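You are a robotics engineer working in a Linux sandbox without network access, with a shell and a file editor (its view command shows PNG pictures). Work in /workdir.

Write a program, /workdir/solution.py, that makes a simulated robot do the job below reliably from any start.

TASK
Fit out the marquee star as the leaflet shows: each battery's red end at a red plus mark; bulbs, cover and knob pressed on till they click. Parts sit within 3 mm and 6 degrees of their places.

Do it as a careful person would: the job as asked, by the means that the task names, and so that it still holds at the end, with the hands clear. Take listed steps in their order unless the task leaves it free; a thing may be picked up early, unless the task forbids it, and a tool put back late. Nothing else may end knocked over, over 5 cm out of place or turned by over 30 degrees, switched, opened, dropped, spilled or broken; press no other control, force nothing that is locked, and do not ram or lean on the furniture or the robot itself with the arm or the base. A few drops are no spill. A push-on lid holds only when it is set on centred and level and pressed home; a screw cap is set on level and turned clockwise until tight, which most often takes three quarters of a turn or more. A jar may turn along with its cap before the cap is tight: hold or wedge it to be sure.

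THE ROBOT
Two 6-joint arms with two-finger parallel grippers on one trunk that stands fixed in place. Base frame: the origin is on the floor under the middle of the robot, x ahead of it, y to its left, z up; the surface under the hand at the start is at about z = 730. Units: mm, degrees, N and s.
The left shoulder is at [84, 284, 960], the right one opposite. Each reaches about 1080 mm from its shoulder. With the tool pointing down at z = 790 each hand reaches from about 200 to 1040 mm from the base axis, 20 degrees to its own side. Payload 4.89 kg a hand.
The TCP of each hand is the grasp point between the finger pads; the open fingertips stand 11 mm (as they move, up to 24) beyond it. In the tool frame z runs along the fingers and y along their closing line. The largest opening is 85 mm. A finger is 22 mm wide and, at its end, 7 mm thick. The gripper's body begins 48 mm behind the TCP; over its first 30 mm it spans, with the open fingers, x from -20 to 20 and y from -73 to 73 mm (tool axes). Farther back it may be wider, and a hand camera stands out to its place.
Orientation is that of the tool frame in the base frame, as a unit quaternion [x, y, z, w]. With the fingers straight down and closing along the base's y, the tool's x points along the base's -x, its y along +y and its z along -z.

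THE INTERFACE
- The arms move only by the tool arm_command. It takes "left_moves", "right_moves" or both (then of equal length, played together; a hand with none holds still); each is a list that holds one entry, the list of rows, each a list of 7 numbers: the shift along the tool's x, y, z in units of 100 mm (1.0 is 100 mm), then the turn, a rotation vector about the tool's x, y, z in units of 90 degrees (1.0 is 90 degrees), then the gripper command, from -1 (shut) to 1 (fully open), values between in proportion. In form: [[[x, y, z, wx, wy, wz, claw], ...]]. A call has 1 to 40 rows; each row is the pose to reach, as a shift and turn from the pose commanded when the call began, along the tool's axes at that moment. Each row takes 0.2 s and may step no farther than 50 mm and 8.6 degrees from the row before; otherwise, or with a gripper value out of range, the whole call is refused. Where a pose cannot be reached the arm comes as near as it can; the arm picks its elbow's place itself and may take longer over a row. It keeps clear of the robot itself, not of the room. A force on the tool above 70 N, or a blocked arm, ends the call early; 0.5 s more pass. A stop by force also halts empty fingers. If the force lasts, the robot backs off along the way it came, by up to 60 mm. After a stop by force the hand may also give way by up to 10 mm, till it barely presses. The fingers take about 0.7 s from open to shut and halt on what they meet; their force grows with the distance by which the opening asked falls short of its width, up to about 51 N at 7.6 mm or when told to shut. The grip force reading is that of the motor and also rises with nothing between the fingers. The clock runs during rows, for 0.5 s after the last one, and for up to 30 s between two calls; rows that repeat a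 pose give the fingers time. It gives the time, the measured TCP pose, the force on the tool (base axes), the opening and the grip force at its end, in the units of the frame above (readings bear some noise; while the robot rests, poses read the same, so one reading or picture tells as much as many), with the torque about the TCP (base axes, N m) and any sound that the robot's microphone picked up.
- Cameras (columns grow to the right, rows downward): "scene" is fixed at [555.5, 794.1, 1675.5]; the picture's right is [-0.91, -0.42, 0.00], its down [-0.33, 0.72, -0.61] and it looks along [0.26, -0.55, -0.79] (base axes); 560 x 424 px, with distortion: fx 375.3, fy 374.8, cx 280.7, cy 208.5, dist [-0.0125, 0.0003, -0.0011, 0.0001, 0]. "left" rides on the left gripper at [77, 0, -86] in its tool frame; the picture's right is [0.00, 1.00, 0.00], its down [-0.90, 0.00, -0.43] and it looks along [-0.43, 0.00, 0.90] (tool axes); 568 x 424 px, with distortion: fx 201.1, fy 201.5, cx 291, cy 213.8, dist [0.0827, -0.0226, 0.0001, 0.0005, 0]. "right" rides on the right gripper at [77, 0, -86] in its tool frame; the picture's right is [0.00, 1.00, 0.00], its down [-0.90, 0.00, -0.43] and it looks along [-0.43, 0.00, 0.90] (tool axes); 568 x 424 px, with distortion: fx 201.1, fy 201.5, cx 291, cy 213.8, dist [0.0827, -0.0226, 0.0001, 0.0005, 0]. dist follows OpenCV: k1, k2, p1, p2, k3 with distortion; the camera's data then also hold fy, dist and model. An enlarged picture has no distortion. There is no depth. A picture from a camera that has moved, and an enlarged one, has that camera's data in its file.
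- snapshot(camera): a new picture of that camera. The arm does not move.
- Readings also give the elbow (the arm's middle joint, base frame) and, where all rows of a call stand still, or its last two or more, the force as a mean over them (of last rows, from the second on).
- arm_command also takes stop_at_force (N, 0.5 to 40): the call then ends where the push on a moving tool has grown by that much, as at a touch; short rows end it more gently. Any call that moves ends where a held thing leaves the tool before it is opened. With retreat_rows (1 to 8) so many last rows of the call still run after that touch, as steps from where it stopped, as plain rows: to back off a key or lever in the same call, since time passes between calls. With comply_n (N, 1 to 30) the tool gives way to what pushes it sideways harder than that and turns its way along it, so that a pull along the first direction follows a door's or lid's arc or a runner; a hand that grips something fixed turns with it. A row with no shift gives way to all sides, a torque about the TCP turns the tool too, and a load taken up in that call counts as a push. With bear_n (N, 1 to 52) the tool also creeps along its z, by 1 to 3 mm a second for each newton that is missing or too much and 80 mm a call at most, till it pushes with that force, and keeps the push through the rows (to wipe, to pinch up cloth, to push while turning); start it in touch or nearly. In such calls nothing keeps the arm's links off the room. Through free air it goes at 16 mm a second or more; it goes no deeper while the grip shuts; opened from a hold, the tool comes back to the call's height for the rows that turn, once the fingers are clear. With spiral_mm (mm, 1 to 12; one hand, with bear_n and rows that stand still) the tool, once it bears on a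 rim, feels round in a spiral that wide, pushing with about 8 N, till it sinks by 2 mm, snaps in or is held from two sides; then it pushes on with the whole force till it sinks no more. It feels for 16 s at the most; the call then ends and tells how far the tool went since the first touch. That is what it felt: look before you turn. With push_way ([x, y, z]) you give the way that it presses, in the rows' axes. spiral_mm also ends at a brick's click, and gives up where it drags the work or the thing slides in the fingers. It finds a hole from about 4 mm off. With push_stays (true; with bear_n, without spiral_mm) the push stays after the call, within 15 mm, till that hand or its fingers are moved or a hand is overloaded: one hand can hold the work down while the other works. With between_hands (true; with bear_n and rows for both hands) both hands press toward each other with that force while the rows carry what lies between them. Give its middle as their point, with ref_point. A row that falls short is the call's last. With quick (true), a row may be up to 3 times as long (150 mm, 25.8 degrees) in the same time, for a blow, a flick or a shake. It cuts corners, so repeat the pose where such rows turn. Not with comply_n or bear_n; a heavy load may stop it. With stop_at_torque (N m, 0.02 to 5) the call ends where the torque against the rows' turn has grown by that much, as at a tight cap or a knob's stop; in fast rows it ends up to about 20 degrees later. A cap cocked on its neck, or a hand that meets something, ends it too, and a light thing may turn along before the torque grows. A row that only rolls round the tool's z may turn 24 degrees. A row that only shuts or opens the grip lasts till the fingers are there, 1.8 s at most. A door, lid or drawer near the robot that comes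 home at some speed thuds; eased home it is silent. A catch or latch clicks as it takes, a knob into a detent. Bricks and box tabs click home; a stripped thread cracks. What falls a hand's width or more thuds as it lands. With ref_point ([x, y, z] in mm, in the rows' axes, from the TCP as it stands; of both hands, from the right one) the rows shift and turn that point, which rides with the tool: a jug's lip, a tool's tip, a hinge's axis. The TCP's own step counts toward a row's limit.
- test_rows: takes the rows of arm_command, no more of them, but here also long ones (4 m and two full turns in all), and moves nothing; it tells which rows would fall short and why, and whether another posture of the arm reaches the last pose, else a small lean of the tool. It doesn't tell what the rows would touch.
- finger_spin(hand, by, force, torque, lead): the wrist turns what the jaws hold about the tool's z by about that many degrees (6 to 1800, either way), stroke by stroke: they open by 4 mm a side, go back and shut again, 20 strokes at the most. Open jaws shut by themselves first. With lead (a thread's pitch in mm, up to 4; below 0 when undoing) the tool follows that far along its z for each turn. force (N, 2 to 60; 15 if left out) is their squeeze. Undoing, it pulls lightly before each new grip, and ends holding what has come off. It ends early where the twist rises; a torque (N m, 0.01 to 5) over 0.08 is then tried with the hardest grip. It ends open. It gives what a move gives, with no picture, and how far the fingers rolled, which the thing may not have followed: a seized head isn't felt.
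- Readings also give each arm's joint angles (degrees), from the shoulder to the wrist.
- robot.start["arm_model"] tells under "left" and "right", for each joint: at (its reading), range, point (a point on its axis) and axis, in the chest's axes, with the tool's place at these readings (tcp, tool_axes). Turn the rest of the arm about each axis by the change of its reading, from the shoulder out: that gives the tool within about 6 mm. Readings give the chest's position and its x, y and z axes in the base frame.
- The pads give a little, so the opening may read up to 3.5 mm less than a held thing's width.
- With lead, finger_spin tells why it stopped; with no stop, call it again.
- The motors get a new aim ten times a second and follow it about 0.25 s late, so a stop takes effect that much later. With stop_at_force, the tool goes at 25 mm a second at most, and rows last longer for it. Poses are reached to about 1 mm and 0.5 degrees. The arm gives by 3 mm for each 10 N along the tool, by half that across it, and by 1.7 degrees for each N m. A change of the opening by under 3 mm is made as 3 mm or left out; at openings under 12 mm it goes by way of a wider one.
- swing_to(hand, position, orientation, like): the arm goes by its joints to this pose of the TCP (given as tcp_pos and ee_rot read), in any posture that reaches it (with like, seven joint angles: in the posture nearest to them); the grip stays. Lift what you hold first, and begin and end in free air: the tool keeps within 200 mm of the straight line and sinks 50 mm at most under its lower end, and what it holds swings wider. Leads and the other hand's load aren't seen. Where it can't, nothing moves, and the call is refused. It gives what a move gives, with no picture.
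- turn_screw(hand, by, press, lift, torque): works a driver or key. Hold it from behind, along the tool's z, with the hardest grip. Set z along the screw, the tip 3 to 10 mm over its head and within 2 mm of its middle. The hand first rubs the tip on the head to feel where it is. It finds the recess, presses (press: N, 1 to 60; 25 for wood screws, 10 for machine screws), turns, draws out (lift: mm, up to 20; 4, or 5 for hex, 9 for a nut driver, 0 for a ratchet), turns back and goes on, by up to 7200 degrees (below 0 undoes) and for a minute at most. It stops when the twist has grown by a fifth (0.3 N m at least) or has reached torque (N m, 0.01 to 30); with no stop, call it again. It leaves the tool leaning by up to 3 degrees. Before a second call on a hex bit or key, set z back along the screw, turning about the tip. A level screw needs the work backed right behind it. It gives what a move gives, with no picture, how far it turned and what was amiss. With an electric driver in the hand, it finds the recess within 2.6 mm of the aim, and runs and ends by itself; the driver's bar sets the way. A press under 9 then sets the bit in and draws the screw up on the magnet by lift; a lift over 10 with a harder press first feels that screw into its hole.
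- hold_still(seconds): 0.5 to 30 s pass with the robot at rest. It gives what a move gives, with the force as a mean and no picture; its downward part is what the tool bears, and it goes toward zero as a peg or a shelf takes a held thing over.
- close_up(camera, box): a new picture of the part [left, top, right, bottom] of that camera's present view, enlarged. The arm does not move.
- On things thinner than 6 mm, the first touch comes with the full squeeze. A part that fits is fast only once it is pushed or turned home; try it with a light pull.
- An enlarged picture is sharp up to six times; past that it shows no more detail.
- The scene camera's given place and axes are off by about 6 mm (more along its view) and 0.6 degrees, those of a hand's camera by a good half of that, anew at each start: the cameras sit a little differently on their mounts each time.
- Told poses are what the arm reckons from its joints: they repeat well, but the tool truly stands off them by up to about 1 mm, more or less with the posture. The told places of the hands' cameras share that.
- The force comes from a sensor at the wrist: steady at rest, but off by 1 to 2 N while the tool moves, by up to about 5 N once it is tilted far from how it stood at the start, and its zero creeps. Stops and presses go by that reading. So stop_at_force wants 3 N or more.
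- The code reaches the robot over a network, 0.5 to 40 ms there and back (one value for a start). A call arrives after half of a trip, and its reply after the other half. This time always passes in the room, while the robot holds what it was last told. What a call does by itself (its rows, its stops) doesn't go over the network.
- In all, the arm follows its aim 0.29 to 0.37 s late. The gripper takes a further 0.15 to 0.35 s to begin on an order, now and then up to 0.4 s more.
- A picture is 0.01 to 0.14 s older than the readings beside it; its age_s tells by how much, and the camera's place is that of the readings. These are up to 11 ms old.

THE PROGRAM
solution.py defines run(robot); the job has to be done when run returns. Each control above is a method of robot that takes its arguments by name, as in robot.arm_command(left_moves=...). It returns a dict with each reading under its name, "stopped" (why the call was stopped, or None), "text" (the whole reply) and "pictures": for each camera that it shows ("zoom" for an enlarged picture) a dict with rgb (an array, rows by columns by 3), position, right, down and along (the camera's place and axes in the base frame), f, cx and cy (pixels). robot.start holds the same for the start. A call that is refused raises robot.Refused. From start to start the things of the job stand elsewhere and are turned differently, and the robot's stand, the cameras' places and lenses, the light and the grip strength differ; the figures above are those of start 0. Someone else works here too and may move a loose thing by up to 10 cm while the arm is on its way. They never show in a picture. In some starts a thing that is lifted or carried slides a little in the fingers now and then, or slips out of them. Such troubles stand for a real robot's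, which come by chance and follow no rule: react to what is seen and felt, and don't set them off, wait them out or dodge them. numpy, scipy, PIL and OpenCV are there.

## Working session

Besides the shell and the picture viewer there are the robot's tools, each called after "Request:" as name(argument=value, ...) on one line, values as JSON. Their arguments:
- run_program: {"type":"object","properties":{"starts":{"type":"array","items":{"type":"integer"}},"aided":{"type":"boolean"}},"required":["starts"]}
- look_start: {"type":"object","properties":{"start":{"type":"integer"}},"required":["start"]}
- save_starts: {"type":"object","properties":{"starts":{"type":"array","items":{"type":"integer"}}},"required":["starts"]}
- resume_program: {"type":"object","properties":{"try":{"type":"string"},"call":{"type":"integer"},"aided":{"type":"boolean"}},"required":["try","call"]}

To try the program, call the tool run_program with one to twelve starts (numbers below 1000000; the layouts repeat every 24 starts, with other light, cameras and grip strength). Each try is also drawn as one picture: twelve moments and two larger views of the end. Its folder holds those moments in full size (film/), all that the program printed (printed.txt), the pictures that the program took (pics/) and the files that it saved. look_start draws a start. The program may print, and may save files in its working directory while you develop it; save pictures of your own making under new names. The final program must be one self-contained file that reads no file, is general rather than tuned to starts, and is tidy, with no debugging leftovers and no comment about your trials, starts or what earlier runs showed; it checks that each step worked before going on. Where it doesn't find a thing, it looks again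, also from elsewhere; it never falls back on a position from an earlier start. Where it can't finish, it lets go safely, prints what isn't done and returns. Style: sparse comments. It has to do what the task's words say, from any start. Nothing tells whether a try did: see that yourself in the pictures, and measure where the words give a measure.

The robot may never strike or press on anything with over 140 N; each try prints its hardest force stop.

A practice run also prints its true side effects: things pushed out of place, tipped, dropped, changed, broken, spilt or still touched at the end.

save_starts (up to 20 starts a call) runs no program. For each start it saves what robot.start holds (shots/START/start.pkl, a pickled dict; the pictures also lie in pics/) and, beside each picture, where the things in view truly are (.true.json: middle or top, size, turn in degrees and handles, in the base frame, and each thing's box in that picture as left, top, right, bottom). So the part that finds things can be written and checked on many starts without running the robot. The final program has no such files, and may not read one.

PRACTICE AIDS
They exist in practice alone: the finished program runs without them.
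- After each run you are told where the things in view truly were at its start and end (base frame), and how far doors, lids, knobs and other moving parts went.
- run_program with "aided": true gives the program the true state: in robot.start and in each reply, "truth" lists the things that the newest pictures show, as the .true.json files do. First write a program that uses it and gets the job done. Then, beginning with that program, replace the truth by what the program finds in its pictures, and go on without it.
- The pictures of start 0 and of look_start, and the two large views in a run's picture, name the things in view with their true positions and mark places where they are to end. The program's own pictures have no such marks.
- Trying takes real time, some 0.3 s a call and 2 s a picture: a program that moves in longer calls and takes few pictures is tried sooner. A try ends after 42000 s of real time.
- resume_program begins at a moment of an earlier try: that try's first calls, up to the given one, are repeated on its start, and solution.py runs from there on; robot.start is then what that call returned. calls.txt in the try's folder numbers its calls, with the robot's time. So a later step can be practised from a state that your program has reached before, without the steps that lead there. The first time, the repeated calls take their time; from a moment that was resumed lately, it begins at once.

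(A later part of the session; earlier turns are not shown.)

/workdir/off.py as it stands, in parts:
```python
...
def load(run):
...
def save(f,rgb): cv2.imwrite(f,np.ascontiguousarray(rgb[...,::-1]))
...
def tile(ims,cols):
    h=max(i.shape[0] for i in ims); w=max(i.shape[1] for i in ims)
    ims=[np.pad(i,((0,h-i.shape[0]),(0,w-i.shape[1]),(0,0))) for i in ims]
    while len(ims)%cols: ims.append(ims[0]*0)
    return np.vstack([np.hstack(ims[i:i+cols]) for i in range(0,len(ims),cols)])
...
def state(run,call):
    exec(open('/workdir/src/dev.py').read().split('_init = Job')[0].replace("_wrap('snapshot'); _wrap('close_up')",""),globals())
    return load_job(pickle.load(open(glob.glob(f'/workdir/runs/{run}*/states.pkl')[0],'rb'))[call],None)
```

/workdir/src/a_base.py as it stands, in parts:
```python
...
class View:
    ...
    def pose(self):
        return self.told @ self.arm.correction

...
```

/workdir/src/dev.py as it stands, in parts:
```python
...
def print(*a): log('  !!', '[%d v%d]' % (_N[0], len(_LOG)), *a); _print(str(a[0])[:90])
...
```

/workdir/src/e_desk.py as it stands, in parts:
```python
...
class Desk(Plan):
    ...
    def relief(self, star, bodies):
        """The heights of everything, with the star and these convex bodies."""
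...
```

```bash
cd /workdir && cat src/g_job.py
```

```text
# ---------------------------------------------------------------- looking and moving about

class Bench:
    """What is known of the table, and the ways to learn more."""

    def __init__(self, robot):
        self.robot = robot
        self.arms = [Arm(robot, "left"), Arm(robot, "right")]
        self.desk = Desk()
        self.star, self.steps, self.parts, self.decoys = None, [], [], []
        self.busy = self.sought = None

    @property
    def seats(self):
        return [seat for step in self.steps for seat in step]

    def seated(self):
        return [seat for seat in self.seats if seat.done]

    def relief(self, without=None):
        bodies = [(self.star @ seat.pose)(seat.kind.body) for seat in self.seated() if seat.kind is not BATTERY]
        for part in self.parts + self.decoys:
            if part is not without and part.pose:
                bodies += [part.pose(piece) for piece in part.kind.pieces]
            elif part is not without:
                radius = {COVER: 38, BATTERY: 20}.get(part.kind, 16)
                bodies.append(lathe([(radius, -14), (radius, 8), (radius - 6, 18)], 12) + part.at)
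        return self.desk.relief(self.star, bodies)

    def parking(self, arm):
        return Pose([440, 1.35 * arm.shoulder[1], 1000], leaning(0, 0))

    def use(self, arm):
        """Sends the other arm out of the way."""
        if self.busy not in (None, arm):
            self.travel(self.busy, self.parking(self.busy))
        self.busy = arm

    def route(self, arm, goals):
        """Poses through the goals, raised so that hand and load pass over everything, or None."""
        relief = self.relief()
        load = arm.held(arm.part.kind.solid) if arm.part else np.zeros((0, 3))
        way = [arm.pose]
        for goal in goals:
            way += arm.between(way[-1], goal, 25)
        for k, pose in enumerate(way[1:-1], 1):
            inward = unit((arm.shoulder - pose.p) * (1, 1, 0))
            way[k] = arm.rolled(pose.p + 1.2 * max(0, 12 - arm.slack(pose)) * inward, pose.z, arm.roll(pose))
        points = [np.vstack([arm_points(arm, pose, arm.opening), pose(load)]) for pose in way]
        lifts = np.array([relief.lift(p) for p in points])
        lifts[[0, -1]] = np.where(lifts[[0, -1]] > 200, 0, lifts[[0, -1]])
        if lifts.max() > 200:
            return None
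        lifts = ndimage.maximum_filter1d(lifts, 3, mode="nearest")
        lifts = np.minimum(np.maximum.accumulate(lifts), np.maximum.accumulate(lifts[::-1])[::-1])
        way = [pose.shifted(lift * Z) for pose, lift in zip(way, lifts)]
        return way[int(lifts[0] < 1):] + (goals[-1:] if lifts[-1] else [])

    def travel(self, arm, goal):
        if self.star is None:
            way = [goal]
        else:
            clear = Pose([self.star.p[0] - 130, self.star.p[1] + arm.shoulder[1] / 2, TABLE + 110], leaning(0, 0))
            clear = arm.rolled(clear.p, clear.z, (arm.roll(arm.pose) + arm.roll(goal)) / 2)
            way = self.route(arm, [goal]) or self.route(arm, [clear, goal])
            if way is None:
                raise Trouble("no free way")
        arm.move(*way, rest=2)
        if np.linalg.norm(arm.pose.p - goal.p) > 8:
            raise Trouble("the arm fell short")

    def vantage(self, arm, point, sight, distance, offs=(-6, 8, 24), like=None):
        """A free tool pose from which the camera sees the point about along the line of sight."""
        relief, like = self.relief(), like or arm.pose
        options = []
        for way, tilt, off in itertools.product(range(-180, 180, 30), range(-30, 51, 10), offs):
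            pose = arm.aimed(point, distance, leaning(way, tilt), off)
            miss = angle(point - pose(arm.mount.p), sight)
            if miss < 50:
                options.append((miss + angle(pose.x, like.x) / 12 + abs(tilt) / 10, len(options), pose))
        for _, _, pose in sorted(options):
            if arm.reaches(pose) and relief.lift(arm_points(arm, pose, 85)) == 0:
                return pose
        raise Trouble("no place to look from")

    def find_star(self):
        for (x, y), arm in itertools.product(((700, 100), (780, -80), (780, 280), (620, 0)), self.arms):
            goal = Pose([x, y + arm.shoulder[1] / 6, 990], leaning(0, 10))
            self.use(arm)
            self.travel(arm, goal)
            view = arm.snapshot()
            star = spot_star(view)
            if star:
                outlines = self.landmarks(view, star)
                x = fit_outlines(outlines, lambda x: self.landmark_bodies(slid(star, x)), [20, 20, 1, 8], (9, 6, 3, 2))
                if agreement(outlines) > 0.55:
                    self.star = slid(star, x)
                    return
        raise Trouble("the star was not found")

    def landmark_bodies(self, star):
        return star_bodies(star) + [(star @ seat.pose)(seat.kind.body) for seat in self.seated()]

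    def landmarks(self, view, star, held=()):
        """Outlines of the empty sockets, the bay and the parts that are in place."""
        seated, first = self.seated(), len(SOCKETS) + 1
        bodies = self.landmark_bodies(star)
        outlines = star_outlines(view, star, [seat.socket for seat in seated], any(seat.kind is COVER for seat in seated))
        for k, seat in enumerate(seated):
            if seat.kind is not BATTERY and view.shows(view.project(bodies[first + k].mean(0))):
                seen = (lambda spots, eye: over_rim(spots, eye, star)) if seat.kind is BULB else None
                outlines.append(part_outline(view, seat.sort, first + k, seen=seen))
        hidden = silhouette(view, held, 8)
        distance = [np.linalg.norm(body.mean(0) - view.pose.p) for body in bodies]
        for outline in outlines:
            nearer = [bodies[k] for k in range(first, len(bodies)) if distance[k] < distance[outline.body]]
            outline.hidden = outline.hidden | hidden | silhouette(view, nearer, 3)
        return outlines

    def track_star(self, view, held=()):
        """Fits the star's pose to a close view; tells whether it was found there."""
        star = Pose([*self.star.p[:2], TABLE], self.star.R)
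        for reaches in ((4, 2, 1), (9, 6, 3, 1.5, 1)):
            outlines = self.landmarks(view, star, held)
            x = fit_outlines(outlines, lambda x: self.landmark_bodies(slid(star, x)), [10, 10, 0.5, 4], reaches)
            if agreement(outlines) > 0.6 and sum(o.agreed for o in outlines) > 40:
                self.star = slid(star, x)
                return True
        return False

    def calibrate(self, arm):
        """Takes the star from several sides to learn how the hand's camera sits."""
        self.use(arm)
        middle, views = self.star([-45, 0, 20]), []
        ahead = bearing(middle - arm.shoulder)
        for way, tilt, off in ((0, 15, 22), (90, 10, 20), (0, 35, -3), (-90, 10, 20), (-150, -25, 5)):
            poses = (arm.aimed(middle, 240, turn(heading(ahead + 90), -more) @ leaning(ahead + way, tilt), off)
                     for more in (0, 10, 20, 30))
            pose = next((pose for pose in poses if arm.reaches(pose)), None)
            if pose:
                self.travel(arm, pose)
                views.append(arm.close_up(middle, 115))
        star, agreed = calibrate(arm, views, self.star) if len(views) > 2 else (None, 0)
        if agreed < 0.6:
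            raise Trouble(f"the {arm.side} camera could not be calibrated")
        if not any(other.bias.any() for other in self.arms):
            self.star = Pose([*star.p[:2], TABLE], star.R)
        arm.white, arm.bias = white_of(views, star), self.star.p - star.p
        arm.read(arm.reply)
        for view in views:
            view.told = view.told.shifted(arm.bias)
        return views

    def overview(self, arm, nudge=0):
        """Wide pictures of the arm's side of the table."""
        self.use(arm)
        arm.set_opening(85)
        side, views = np.sign(arm.shoulder[1]), []
        for ahead, out, tilt in ((-20, 70, 12), (0, 330, 18), (-130, 330 + 70 * (side > 0), 0)):
            pose = Pose([self.star.p[0] + ahead - 40 + nudge, self.star.p[1] + side * (out - nudge), TABLE + 250], leaning(0, tilt))
            while not arm.reaches(pose):
                pose = pose.shifted(-20 * X)
            self.travel(arm, pose)
            views.append(arm.snapshot())
        return views

    def is_seated(self, view, pixel, sort):
        """Whether this spot of paint belongs to a part that is in its place."""
        middles = [(self.star @ seat.pose)(seat.kind.middle) for seat in self.seated() if sort[1][0] in seat.sort[1]]
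        return any(np.linalg.norm(np.cross(view.rays(pixel)[0], middle - view.pose.p)) < 17 for middle in middles)

    def note(self, views, afresh=False):
        """Adds the parts that the views show to those that are known."""
        if afresh:
            self.parts = []
        for sort in SORTS:
            spots = [(view.on_level(uv, TABLE + 21)[0], -view.rays(uv)[0, 2], thickness)
                     for view in views for uv, thickness in spots_of(view, sort)
                     if self.desk.top[self.desk.index(view.on_level(uv, TABLE + 2)[0])] and not self.is_seated(view, uv, sort)]
            for at, steep, thickness in sorted(spots, key=lambda spot: -spot[1]):
                known = [(p.at, 30 / steep) for p in self.parts if p.sort == sort] + [(p.at, 25) for p in self.decoys if p.sort == sort]
                votes = [painted_at(view, sort, at) for view in views]
                if all(np.hypot(*(at - p)[:2]) > r for p, r in known) and votes.count(True) >= votes.count(False):
                    doubt = 3 * (self.desk.fixed[self.desk.index(at)] > 0) + 4 * (steep < 0.65)
                    self.parts.append(Part(sort, at, -doubt - (sort[0] is BULB) * max(0, 13 - thickness)))

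    def survey(self, nudge=0):
        arms = sorted(self.arms, key=lambda arm: arm is not self.busy)
        self.note([view for arm in arms for view in self.overview(arm, nudge)], afresh=True)

    def prepare(self):
        self.find_star()
        close, wide = [], []
        for arm in sorted(self.arms, key=lambda arm: arm is not self.busy):
            close += self.calibrate(arm)
            wide += self.overview(arm)
        self.desk.learn(wide, self.star)
        self.steps = leaflet_steps(("yellow",) + 2 * ARM_COLOURS, plus_sides(close, self.star))
        self.note(wide)

    def nearest_arm(self, point):
        return min(self.arms, key=lambda arm: np.linalg.norm(point - arm.shoulder) - 60 * (arm is self.busy))

    def inspect(self, part):
        """Measures a part, and its neighbours, from two sides; tells whether it was there."""
        arm = self.nearest_arm(part.at)
        self.use(arm)
        arm.set_opening(85)
        radius = 85 if part.kind is COVER else 65
        ahead = unit((part.at - arm.shoulder) * (1, 1, 0))
        self.travel(arm, self.vantage(arm, part.at, -Z, 185, like=Pose(R=leaning(bearing(ahead), 0))))
        views = [arm.close_up(part.at, radius)]
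        spots = [views[0].on_level(uv, part.at[2])[0] for uv, _ in spots_of(views[0], part.sort)
                 if not self.is_seated(views[0], uv, part.sort)]
        if not spots:
            self.parts.remove(part)
            self.note([arm.snapshot()])
            return False
        spot = min(spots, key=lambda spot: np.linalg.norm(spot - part.at))
        if np.linalg.norm(spot - part.at) > 22:
            part.at, part.pose = spot, None
            views = [arm.close_up(part.at, radius)]
        side = turn(Z, (0, 70, -70, 140)[part.failures % 4]) @ np.cross(ahead, Z)
        self.travel(arm, self.vantage(arm, part.at, turn(side, 32) @ unit(part.at - views[0].pose.p), 185))
        views.append(arm.close_up(part.at, radius))
        self.desk.revise(views)
        found = self.measured(views)
        same = min((p for p in found if p.sort == part.sort), key=lambda p: np.linalg.norm(p.at - part.at), default=None)

        def stays(p):
            return (any(painted_at(view, p.sort, p.at) is not False for view in views)
                    and all(np.hypot(*(p.at - q.at)[:2]) > (30 if p.sort == q.sort else 18) for q in found))

        self.decoys = list(filter(stays, self.decoys + ([] if same else [part])))
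        self.parts = [p for p in self.parts if p is not part and stays(p)] + [part if p is same else p for p in found]
        if same is None:
            part.failures += 1
            return False
        part.put(same.pose)
        if part.kind is KNOB:
            self.orient_knob(arm, part, views)
        if part.kind is COVER and part.pose.z[2] < 0:
            part.put(part.pose @ Pose(2 * COVER.middle, turn(X, 180)))
        return True

    def measured(self, views):
        """The loose parts that both views show whole, with their poses."""
        taken, found = [(self.star @ seat.pose)(seat.kind.middle) for seat in self.seated()], []
        for part in parts_in(views):
            whole = all(view.shows(view.project(part.at + (40 if part.kind is COVER else 17) * BALL)).all() for view in views)
            if whole and all(np.linalg.norm(part.at - at) > 12 for at in taken):
                pose = measure(views, part.sort, part.at)
                if pose and all(np.linalg.norm(pose(part.kind.middle) - at) > 11 for at in taken):
                    part.put(pose)
                    found.append(part)
                    taken.append(part.at)
        return found

    def orient_knob(self, arm, part, views):
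        """Finds out at which end the knob's hole is."""
        seen = [hole_shown(view, part.pose) for view in views]
        for axis in sorted((part.pose.z, -part.pose.z), key=lambda axis: -axis @ (part.at - arm.shoulder)):
            if not any(end for _, end in seen):
                self.travel(arm, self.vantage(arm, part.at, unit(axis - 0.9 * Z), 170))
                seen = [hole_shown(arm.close_up(part.at, 30), part.pose)]
        hole, end = next(((hole, end) for hole, end in seen[::-1] if end), (None, 0))
        if not end:
            raise Trouble("the knob's ends were not seen")
        if hole == (end > 0):
            part.put(part.pose @ Pose(2 * KNOB.middle, turn(X, 180)))

    def find(self, sort):
        """A freshly measured part of this sort."""
        nudges = [0, -70, 60]
        for _ in range(14):
            parts = [part for part in self.parts if part.sort == sort]
            if parts:
                self.sought = max(parts, key=lambda p: p.rating - p.failures - np.linalg.norm(p.at - self.star.p) / 200)
                if self.inspect(self.sought):
                    return self.sought
            elif nudges:
                self.survey(nudges.pop(0))
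                self.parts += [p for p in self.decoys if p.sort == sort and p.failures < 4]
                self.decoys = [p for p in self.decoys if p not in self.parts]
        raise Trouble("no such part was found")
```

```bash
cd /workdir && cat src/h_job.py
```

```text
# ---------------------------------------------------------------- the job

class Job(Bench):
    def useful_grips(self, seat, relief):
        """The arms and grips that can fill the seat, the cheapest first."""
        options = [(arm, grip, seating(arm, seat, self.star, grip.tool, grip.width, relief))
                   for arm in self.arms for grip in seating_grips(seat.kind)]
        options = sorted(((best[0] + grip.cost, arm, grip) for arm, grip, best in options if best), key=lambda option: option[0])
        if not options:
            raise Trouble("its place is out of reach")
        return [(cost - options[0][0], arm, grip) for cost, arm, grip in options]

    def choose_pick(self, part, seat):
        """The arm, grip and tool pose to take a part with, and whether it can go straight to its seat; or None."""
        relief = self.relief(without=part)
        options = [(cost, arm, grip, True) for cost, arm, grip in self.useful_grips(seat, relief)]
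        options += [(3.5 + grip.cost, arm, grip, False) for arm in self.arms for grip in moving_grips(part.kind)]
        least, best = np.inf, None
        for cost, arm, grip, direct in options:
            cost += 0.5 * (arm is not self.busy)
            pick = cost - 8 < least and picking(arm, part, grip, relief)
            if pick and pick[1] > -2 and cost + pick[0] < least:
                least, best = cost + pick[0], (arm, grip, pick[2], direct)
        return best

    def touch(self, arm, point, reach):
        """Brings the shut fingertips down on the point; tells how far above it they met something, or None."""
        pose = fingering(arm, point, self.relief())
        if pose is None:
            raise Trouble("the fingertips cannot get at it")
        arm.set_opening(0)
        self.travel(arm, pose.shifted(22 * Z))
        arm.move(pose.shifted(10 * Z), rest=0)
        if not arm.go(pose.shifted(-reach * Z), step=2, stop_at_force=4):
            return arm.pose.p[2] - pose.p[2]

    def drag(self, part):
        """Draws a hemmed-in part toward free ground under the shut fingertips."""
        relief, solid = self.relief(without=part), part.pose(part.kind.solid)
        sides = solid[solid[:, 2] > solid[:, 2].min() + 6]
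        inland = ndimage.distance_transform_edt(self.desk.top) * self.desk.cell
        arm = self.nearest_arm(part.at)

        def promise(way):
            room = sum(np.clip(relief.room(sides + s * way), -5, 17) for s in (6, 14, 22, 30))
            return room + min(inland[self.desk.index(part.at + 40 * way)], 60) + 5 * way @ unit(arm.shoulder - part.at)

        way = max((heading(degrees) for degrees in range(0, 360, 15)), key=promise)
        self.use(arm)
        if self.touch(arm, np.append(part.at[:2], solid[:, 2].max()), 6) is not None:
            arm.bear(4, [arm.pose.shifted(s * way) for s in range(0, 27, 2)])
        arm.rise(40)
        part.at, part.pose, part.blocked = part.at + 18 * way, None, []

    def pick(self, arm, part, grip, tool):
        self.use(arm)
        arm.set_opening(grip.width + 2 * GAP)
        self.travel(arm, tool.shifted(34 * Z))
        view = arm.close_up(part.at, 55 if part.kind is COVER else 36)
        pose, agreed = refine([view], part.sort, part.pose, [1.5, 1.5, 0.4, 1, 1, 2])
        shift = pose(part.kind.middle) - part.at
        if agreed < 0.5 or np.linalg.norm(shift) > 4:
            raise Trouble("it is not where it was")
        tool = tool.shifted(shift)
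        part.put(part.pose.shifted(shift))
        arm.move(tool.shifted(32 * Z))
        if not arm.go(tool, step=5, stop_at_force=6) and np.linalg.norm(arm.pose.p - tool.p) > 1.5:
            part.blocked.append(tool)
            raise Trouble("the fingers met something")
        held = squared(part.kind, arm.pose.inv() @ part.pose)
        arm.grip(0 if grip.width < 20 else grip.width - 9)
        if not grip.width - 5 < arm.opening < grip.width + 3:
            arm.grip(grip.width + 2 * GAP)
            raise Trouble("the grip missed")
        self.parts.remove(part)
        arm.part, arm.held, arm.width, part.blocked = part, held, grip.width, []
        arm.move(arm.pose.shifted(25 * Z), step=8)

    def check_hold(self, arm):
        """Measures how the part sits in the fingers; tells whether that worked."""
        if not arm.holds():
            raise Trouble("it slipped out")
        part, kind = arm.part, arm.part.kind
        view = arm.close_up((arm.pose @ arm.held)(kind.middle), 48 if kind is COVER else 32)
        mask, tool = view.colours.mask(part.paints), view.tool
        about, back = arm.held @ Pose(kind.middle), Pose(-kind.middle)

        def body(x):
            return (tool @ nudged(about, x) @ back)(kind.body)

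        def fitted(start, spread):
            outline = part_outline(view, part.sort)
            x = fit_outlines([outline], lambda x: [body(x)], spread, (3, 1.5, 1, 0.6), start=start)
            return x, agreement([outline])

        x, agreed = fitted(None, [1.2, 0.3, 1.2, 0.3, 3, 0.3])
        if agreed < 0.85 or np.linalg.norm(x[:3]) > 1.5 or abs(x[4]) > 3:
            slides = [np.array([dx, 0, dz, 0, pitch, 0.0])
                      for dx in (-8, -4, 0, 4, 8) for dz in (-4, 0, 4, 8) for pitch in range(-30, 31, 10)]
            slides.sort(key=lambda slide: -overlap(view, mask, body(slide)))
            fits = [fitted(start, [8, 0.3, 8, 0.3, 30, 0.3]) for start in [x] + slides[:2]]
            x, agreed = max([(x, agreed + 0.03)] + fits, key=lambda fit: fit[1])
        if agreed > 0.5:
            arm.held = nudged(about, x) @ back
        return agreed > 0.5

    def release(self, arm, gap):
        arm.grip(max(arm.opening + 3.5, arm.width + 2 * gap))
        arm.part.put(arm.pose @ arm.held)
        self.parts.append(arm.part)
        arm.part = None
        arm.go(arm.pose.shifted(8 * Z), arm.pose.shifted(33 * Z), step=6, rest=0)

    def free_spots(self, arm, relief):
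        """Bare, level spots on the table, each with its cost, the cheapest first."""
        desk = self.desk
        flat = (relief.heights[0] == TABLE + BOARD_TOP * desk.boards) & grown(grown(desk.bare, 1), -1)
        flat &= grown(desk.boards, -2) | ~grown(desk.boards, 2)
        free = ndimage.distance_transform_edt(flat) * desk.cell - {COVER: 22, BATTERY: 8}.get(arm.part.kind, 0)
        inland = ndimage.distance_transform_edt(desk.top) * desk.cell
        cost = (np.maximum(0, 45 - free) * 8 + np.maximum(0, 110 - inland) * 4 + np.linalg.norm(desk.xy - arm.pose.p[:2], axis=2) / 2
                + np.abs(desk.xy[..., 1] - self.star.p[1]) / 3 + desk.xy[..., 0] / 4) / 100
        cost, spots = np.where((free > 24) & (inland > 45), cost, np.inf)[::8, ::8].ravel(), desk.xy[::8, ::8].reshape(-1, 2)
        return [(cost[k], np.append(spots[k], desk.ground(spots[k]))) for k in np.argsort(cost)[:250] if np.isfinite(cost[k])]

    def choose_rest(self, arm, seat):
        """The tool pose for laying the held part down, if possible so that it can be taken from there to its seat."""
        kind, relief, tool = arm.part.kind, self.relief(), arm.held.inv()
        useful = self.useful_grips(seat, relief)[:4] if seat else []
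        stances = {COVER: (True,), KNOB: (True, False)}.get(kind, (False,))
        least, best = np.inf, None
        for base, spot in self.free_spots(arm, relief):
            if base - 16 > least:
                break
            for yaw, upright in itertools.product(range(0, 360, 20), stances):
                rest = resting(kind, spot, yaw, upright)
                drop = best_pose(arm, [rest @ tool, rest @ Pose(R=turn(Z, 180)) @ tool], arm.width + 8, relief)
                if drop and drop[1] > 0:
                    takes = [(best_pose(other, [rest @ grip.tool], grip.width + 2 * GAP, relief), extra + 0.5 * (other is not arm))
                             for extra, other, grip in useful]
                    cost = base + drop[0] + min((take[0] + extra for take, extra in takes if take and take[1] > 2), default=5 if seat else -8)
                    if cost < least:
                        least, best = cost, drop[2]
        if best is None:
            spots = self.free_spots(arm, relief)
            points = np.vstack([arm.held(kind.solid), hand_points(round(arm.width))]) @ arm.pose.R.T
            poses = (Pose(spot - points[:, 2].min() * Z, arm.pose.R) for _, spot in spots)
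            best = next(filter(arm.reaches, poses), None)
        if best is None:
            raise Trouble("there is no spot to lay it down")
        return best

    def lay_down(self, arm, seat=None):
        goal = self.choose_rest(arm, seat)
        self.travel(arm, goal.shifted(24 * Z))
        sure = self.check_hold(arm)
        solid = (goal @ arm.held)(arm.part.kind.solid)
        goal = goal.shifted((self.desk.ground(solid.mean(0)) - solid[:, 2].min()) * Z)
        arm.move(goal.shifted((6 if sure else 22) * Z), step=8, rest=0)
        arm.go(goal.shifted(-5 * Z), step=1.5, stop_at_force=3)
        arm.part.rating = max(arm.part.rating, 0) + 2
        self.release(arm, 4)

    def set_in(self, arm, seat):
        """Brings the held part to its seat and lets go of it there; tells whether it went in."""
        kind = seat.kind
        for search in (SEARCH[kind][:1], SEARCH[kind][:1], SEARCH[kind], SEARCH[kind]):
            best = seating(arm, seat, self.star, arm.held.inv(), arm.width, self.relief())
            if best is None:
                return False
            planned = best[2].shifted(-STANDOFF[kind] * Z)
            place = self.star.inv() @ planned @ arm.held
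            lookout = planned.shifted(48 * Z)
            aside = lookout.shifted(-(35 if kind is COVER else 15) * unit(lookout.x * (1, 1, 0)))
            self.travel(arm, aside if arm.reaches(aside) else lookout)
            if not self.check_hold(arm):
                return False
            if not self.track_star(arm.close_up(self.star(seat.pose.p), 75), [(arm.pose @ arm.held)(p) for p in kind.pieces]):
                raise StarMoved("the star is not where it was")
            home = self.star @ place @ arm.held.inv()
            if angle(home.z, planned.z) > 5 or np.linalg.norm(home.p - planned.p) > 6:
                continue
            arm.move(home.shifted(40 * Z), home.shifted((ENTRY[kind] + 3) * Z), step=10)
            for miss in search:
                aim = home.shifted(self.star.R @ (*miss, 0))
                arm.move(aim.shifted(ENTRY[kind] * Z), step=3, rest=2)
                arm.go(aim.shifted((STANDOFF[kind] - 0.5) * Z), step=1.5, rest=2, stop_at_force=6)
                if not arm.holds():
                    raise Trouble("it slipped out")
                if arm.pose.p[2] - home.p[2] < STANDOFF[kind] + 2:
                    self.release(arm, 2)
                    return True
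                arm.move(arm.pose.shifted(4 * Z), rest=0)
            arm.move(arm.pose.shifted(20 * Z), step=10, rest=0)
        return False

    def press(self, arm, part, seat):
        """Presses a part home with the shut fingertips, and makes sure of its height and of the click."""
        top = self.star(seat.pose.p * (1, 1, 0) + seat.pose(seat.kind.body)[:, 2].max() * Z)
        self.parts.remove(part)
        try:
            height = self.touch(arm, top, 6)
            if height is None or not -2.5 < height < 4.5:
                raise Trouble("it does not sit on its place")
            for force in (8,) if seat.kind is BATTERY else (24, 36, 50):
                before = arm.pose.p[2]
                arm.bear(force, [arm.pose] * 6)
                height += arm.pose.p[2] - before
                if height < 2.5 if seat.kind is BATTERY else any(hand.clicked for hand in self.arms):
                    seat.done = True
                    return arm.rise(40)
            raise Trouble("it did not go home")
        finally:
            if not seat.done:
                self.parts.append(part)

    def on_seat(self, part, seat):
        place = self.star @ seat.pose
        square = seat.kind is not COVER or abs(part.pose.x @ place.x) > 0.995
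        return np.linalg.norm(part.pose.p - place.p) < 3.5 and angle(part.pose.z, place.z) < 12 and square

    def advance(self, seat):
        """Takes a part one stage nearer to the seat."""
        part = self.find(seat.sort)
        if self.on_seat(part, seat) and part.failures % 3:
            return self.press(self.busy, part, seat)
        choice = self.choose_pick(part, seat)
        if choice is None or len(part.blocked) > 2:
            return self.drag(part)
        arm, grip, tool, direct = choice
        self.pick(arm, part, grip, tool)
        if direct and self.set_in(arm, seat):
            self.press(arm, part, seat)
        else:
            self.lay_down(arm, seat)

    def recover(self):
        """Gets the working hand empty and into free air."""
        arm = self.busy
        if arm.part:
            arm.command([arm.pose] * 3)
        if arm.part and not arm.holds():
            part, arm.part = arm.part, None
            part.at, part.pose, part.rating = np.append((arm.pose @ arm.held).p[:2], TABLE + 21), None, 2
            self.parts.append(part)
        arm.rise(40)
        if arm.part:
            self.lay_down(arm)

    def fill(self, seat):
        for arm in self.arms:
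            arm.clicked = False
        for _ in range(10):
            try:
                if self.busy.part:
                    self.recover()
                self.advance(seat)
            except (Trouble, self.robot.Refused) as trouble:
                print(f"{seat.name}: {trouble}")
                self.mend(trouble)
            if seat.done:
                return

    def mend(self, trouble):
        if self.sought:
            self.sought.failures += 1
        try:
            self.recover()
            if isinstance(trouble, StarMoved):
                self.find_star()
        except (Trouble, self.robot.Refused) as trouble:
            print(f"while recovering: {trouble}")

    def review(self):
        """Looks whether every part that can be seen is still in its place."""
        middle = self.star([-30, 0, 30])
        arm = self.nearest_arm(middle)
        self.use(arm)
        arm.set_opening(85)
        self.travel(arm, self.vantage(arm, middle, -Z, 270, offs=(24,)))
        view = arm.close_up(middle, 160)
        for seat in self.seated():
            if seat.kind is not BATTERY:
                patch = silhouette(view, [(self.star @ seat.pose)(lathe([(7, seat.kind.body[:, 2].max() - 3)]))]) & view.colours.free
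                seat.done = not patch.any() or view.colours.mask(seat.sort[1])[patch].mean() > 0.3

    def work(self):
        self.prepare()
        for _ in range(2):
            for step in self.steps:
                for seat in 2 * step:
                    if not seat.done:
                        self.fill(seat)
                if not all(seat.done for seat in step):
                    return
            self.review()
            if len(self.seated()) == len(self.seats):
                return

    def withdraw(self):
        """Puts down what the hand still holds and takes it away from the table."""
        for act in (self.recover, self.recover, lambda: self.travel(self.busy, self.parking(self.busy))):
            try:
                act()
            except (Trouble, self.robot.Refused) as trouble:
                print(f"while withdrawing: {trouble}")


def run(robot):
    job = Job(robot)
    try:
        job.work()
    except (Trouble, robot.Refused) as trouble:
        print(f"stopped: {trouble}")
    finally:
        job.withdraw()
    missing = [seat.name for seat in job.seats if not seat.done] if job.steps else ["everything"]
    print("not done: " + ", ".join(missing) if missing else "The star is fitted out.")
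```

View /workdir/start0/pics/000_scene.png

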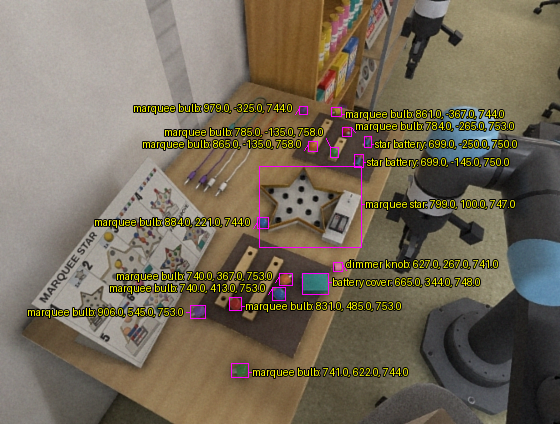

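```bash
cd /workdir && ls runs | tail -20; ls shots/3 shots/3/pics; cat shots/3/pics/*scene.true.json | python3 -c "
import json,sys
d=json.load(sys.stdin)
for t in (d if isinstance(d,list) else d.get('things',d)): print(str(t)[:200])
"; cat sheet.py
```

```text
007_start1
007_start12
007_start17
007_start3
007_start6
007_start8
008_start0
009_start0
010_start0
010_start3
010_start8
011_start0
012_start0
013_start0
014_start0
015_start0
016_start0
016_start3
017_start0
017_start3
shots/3:
pics
start.pkl

shots/3/pics:
000_left.json
000_left.png
000_left.true.json
000_right.json
000_right.png
000_right.true.json
000_scene.json
000_scene.png
000_scene.true.json
{'name': 'marquee star', 'centre': [799.0, 50.0, 747.0], 'size': [276.0, 315.0, 34.0], 'yaw': -90.0, 'tilt': 0, 'foot_top_z': [730.0, 764.0], 'box': [264, 190, 386, 266]}
{'name': 'star battery', 'centre': [693.0, -197.0, 750.0], 'size': [50.0, 14.0, 14.0], 'yaw': -94.0, 'tilt': 9, 'foot_top_z': [742.0, 758.0], 'box': [393, 191, 407, 204]}
{'name': 'star battery', 'centre': [686.0, -302.0, 750.0], 'size': [50.0, 14.0, 14.0], 'yaw': -94.0, 'tilt': 9, 'foot_top_z': [742.0, 758.0], 'box': [415, 170, 428, 183]}
{'name': 'marquee bulb', 'centre': [849.0, -438.0, 744.0], 'size': [28.0, 27.0, 38.0], 'yaw': -86.0, 'tilt': 90, 'foot_top_z': [727.0, 760.0], 'box': [391, 121, 403, 131]}
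{'name': 'marquee bulb', 'centre': [749.0, 420.0, 753.0], 'size': [28.0, 27.0, 38.0], 'yaw': -44.0, 'tilt': 90, 'foot_top_z': [739.0, 766.0], 'box': [222, 350, 239, 363]}
{'name': 'marquee bulb', 'centre': [816.0, -207.0, 753.0], 'size': [28.0, 27.0, 38.0], 'yaw': 167.0, 'tilt': 90, 'foot_top_z': [739.0, 766.0], 'box': [359, 168, 371, 179]}
{'name': 'marquee bulb', 'centre': [613.0, 356.0, 744.0], 'size': [28.0, 27.0, 38.0], 'yaw': -179.0, 'tilt': 90, 'foot_top_z': [730.0, 757.0], 'box': [289, 368, 304, 384]}
{'name': 'marquee bulb', 'centre': [948.0, -133.0, 744.0], 'size': [28.0, 27.0, 38.0], 'yaw': -1.0, 'tilt': 90, 'foot_top_z': [730.0, 757.0], 'box': [308, 161, 319, 173]}
{'name': 'marquee bulb', 'centre': [736.0, 336.0, 753.0], 'size': [28.0, 27.0, 38.0], 'yaw': -72.0, 'tilt': 90, 'foot_top_z': [739.0, 766.0], 'box': [253, 324, 269, 339]}
{'name': 'marquee bulb', 'centre': [809.0, -262.0, 753.0], 'size': [28.0, 27.0, 38.0], 'yaw': 179.0, 'tilt': 90, 'foot_top_z': [739.0, 766.0], 'box': [372, 158, 383, 169]}
{'name': 'marquee bulb', 'centre': [839.0, 526.0, 745.0], 'size': [28.0, 27.0, 38.0], 'yaw': -175.0, 'tilt': 115, 'foot_top_z': [722.0, 768.0], 'box': [161, 359, 176, 377]}
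{'name': 'marquee bulb', 'centre': [1017.0, -360.0, 744.0], 'size': [28.0, 27.0, 38.0], 'yaw': -46.0, 'tilt': 90, 'foot_top_z': [726.0, 762.0], 'box': [334, 111, 345, 120]}
{'name': 'marquee bulb', 'centre': [784.0, 338.0, 753.0], 'size': [28.0, 27.0, 38.0], 'yaw': -92.0, 'tilt': 94, 'foot_top_z': [738.0, 768.0], 'box': [238, 313, 253, 327]}
{'name': 'marquee bulb', 'centre': [882.0, 228.0, 753.0], 'size': [28.0, 27.0, 38.0], 'yaw': -144.0, 'tilt': 90, 'foot_top_z': [739.0, 766.0], 'box': [240, 255, 252, 270]}
{'name': 'battery cover', 'centre': [642.0, 276.0, 745.0], 'size': [69.0, 51.0, 19.0], 'yaw': -105.0, 'tilt': 10, 'foot_top_z': [730.0, 760.0], 'box': [291, 325, 325, 351]}
{'name': 'dimmer knob', 'centre': [822.0, 254.0, 748.0], 'size': [22.0, 22.0, 18.0], 'yaw': 18.0, 'tilt': 0, 'foot_top_z': [739.0, 757.0], 'box': [253, 280, 262, 290]}
from off import *
run=sys.argv[1]; vs,arms=load(run)
sel=eval('np.r_[%s]'%sys.argv[2]) if len(sys.argv)>2 else range(len(vs))
cols=int(sys.argv[3]) if len(sys.argv)>3 else 6
ims=[]
for i in sel:
    v=vs[i]; im=v.rgb.copy(); s=min(1,1700/568/cols)
    im=cv2.resize(im,None,fx=s,fy=s,interpolation=cv2.INTER_AREA)
    cv2.putText(im,'%d %s %s c%d'%(i,v.tag,v.arm.side[0],v.d['call']),(3,12),0,.42,(255,255,0),1); ims.append(im)
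save('/tmp/a.png',tile(ims,cols))
```

```bash
cd /workdir && grep -n "==\|!!" runs/017_start3/log.txt | cut -c1-140 | awk 'NR<60' ; cat runs/017_start3/calls.txt | tail -2
```

```text
3:== middle yellow bulb [call 36, view 17]
18:== inner red bulb [call 75, view 26]
58:== inner blue bulb [call 180, view 51]
73:== inner orange bulb [call 220, view 60]
89:== inner purple bulb [call 264, view 69]
92:  !! [271 v72] inner purple bulb: it is not where it was
96:  !! [284 v77] inner purple bulb: the fingertips cannot get at it
113:== inner green bulb [call 345, view 94]
128:== outer red bulb [call 387, view 103]
149:  !! [446 v135] outer red bulb: no such part was found
164:  !! [489 v163] outer red bulb: no such part was found
179:  !! [532 v191] outer red bulb: no such part was found
194:  !! [575 v219] outer red bulb: no such part was found
209:  !! [618 v247] outer red bulb: no such part was found
224:  !! [661 v275] outer red bulb: no such part was found
239:  !! [704 v303] outer red bulb: no such part was found
254:  !! [747 v331] outer red bulb: no such part was found
269:  !! [790 v359] outer red bulb: no such part was found
270:== outer blue bulb [call 791, view 359]
285:== outer orange bulb [call 830, view 368]
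301:== outer purple bulb [call 871, view 377]
304:  !! [877 v379] outer purple bulb: the fingertips cannot get at it
307:  !! [882 v381] outer purple bulb: the fingertips cannot get at it
308:  !! [885 v381] outer purple bulb: no place to look from
311:  !! [893 v383] outer purple bulb: the fingertips cannot get at it
312:  !! [895 v383] outer purple bulb: no place to look from
314:  !! [904 v385] outer purple bulb: no place to look from
315:  !! [905 v385] outer purple bulb: no place to look from
316:  !! [906 v385] outer purple bulb: no place to look from
317:  !! [907 v385] outer purple bulb: no place to look from
318:  !! [908 v385] outer purple bulb: no place to look from
319:== outer green bulb [call 909, view 385]
347:== outer red bulb [call 981, view 402]
362:  !! [1023 v430] outer red bulb: no such part was found
377:  !! [1066 v458] outer red bulb: no such part was found
392:  !! [1109 v486] outer red bulb: no such part was found
407:  !! [1152 v514] outer red bulb: no such part was found
422:  !! [1195 v542] outer red bulb: no such part was found
437:  !! [1238 v570] outer red bulb: no such part was found
452:  !! [1281 v598] outer red bulb: no such part was found
467:  !! [1324 v626] outer red bulb: no such part was found
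482:  !! [1367 v654] outer red bulb: no such part was found
497:  !! [1410 v682] outer red bulb: no such part was found
498:== outer purple bulb [call 1411, view 682]
499:  !! [1411 v682] outer purple bulb: no place to look from
500:  !! [1412 v682] outer purple bulb: no place to look from
501:  !! [1413 v682] outer purple bulb: no place to look from
502:  !! [1414 v682] outer purple bulb: no place to look from
503:  !! [1415 v682] outer purple bulb: no place to look from
504:  !! [1416 v682] outer purple bulb: no place to look from
505:  !! [1417 v682] outer purple bulb: no place to look from
507:  !! [1418 v682] outer purple bulb: no place to look from
509:  !! [1419 v682] outer purple bulb: no place to look from
511:  !! [1420 v682] outer purple bulb: no place to look from
515:  !! [1424 v682] not done: outer red bulb, outer purple bulb, far battery, near battery, knob, cover
516:  !! [1424 v682] real 2307 cpu 161 views 682
1423 1577.8 s arm_command
1424 1583.7 s arm_command
```

```bash
cd /workdir && cat > t1.py <<'E'
from off import *
job=state('017_start3',871)
d=job.desk
xs=d.xy[d.top]; print('top',xs.min(0),xs.max(0), job.star.p)
for p in job.parts: print(p.paints,p.at.round(),p.pose and p.pose.z)
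r=job.relief()
im=cv2.applyColorMap(np.clip((r.heights[0]-730)*5,0,255).astype(np.uint8),cv2.COLORMAP_TURBO)[...,::-1]
vs,arms=load('017_start3')
ov=[v for v in vs[:17] if v.tag=='overview']
save('/tmp/a.png',np.vstack([np.pad(im[::-1,::-1],((0,0),(0,1704-im.shape[1]),(0,0))),tile([v.rgb for v in ov],3)]))
E
./py t1.py
```

```text
top [ 588. -468.] [1290.  728.] [811.54  49.65 730.1 ]
('blue',) [ 685. -300.  751.] None
('blue',) [ 692. -194.  751.] None
('orange',) [1054. -181.  751.] None
('purple',) [1129.   96.  751.] None
('green',) [830. 524. 751.] None
('blue', 'red') [ 685. -295.  751.] None
('blue', 'red') [ 692. -189.  751.] None
('pink',) [819. 255. 751.] None
('teal',) [667. 290. 751.] None
('purple',) [1012. -364.  744.] [-0.72 -0.69  0.02]
('red',) [746. 171. 751.] None
```

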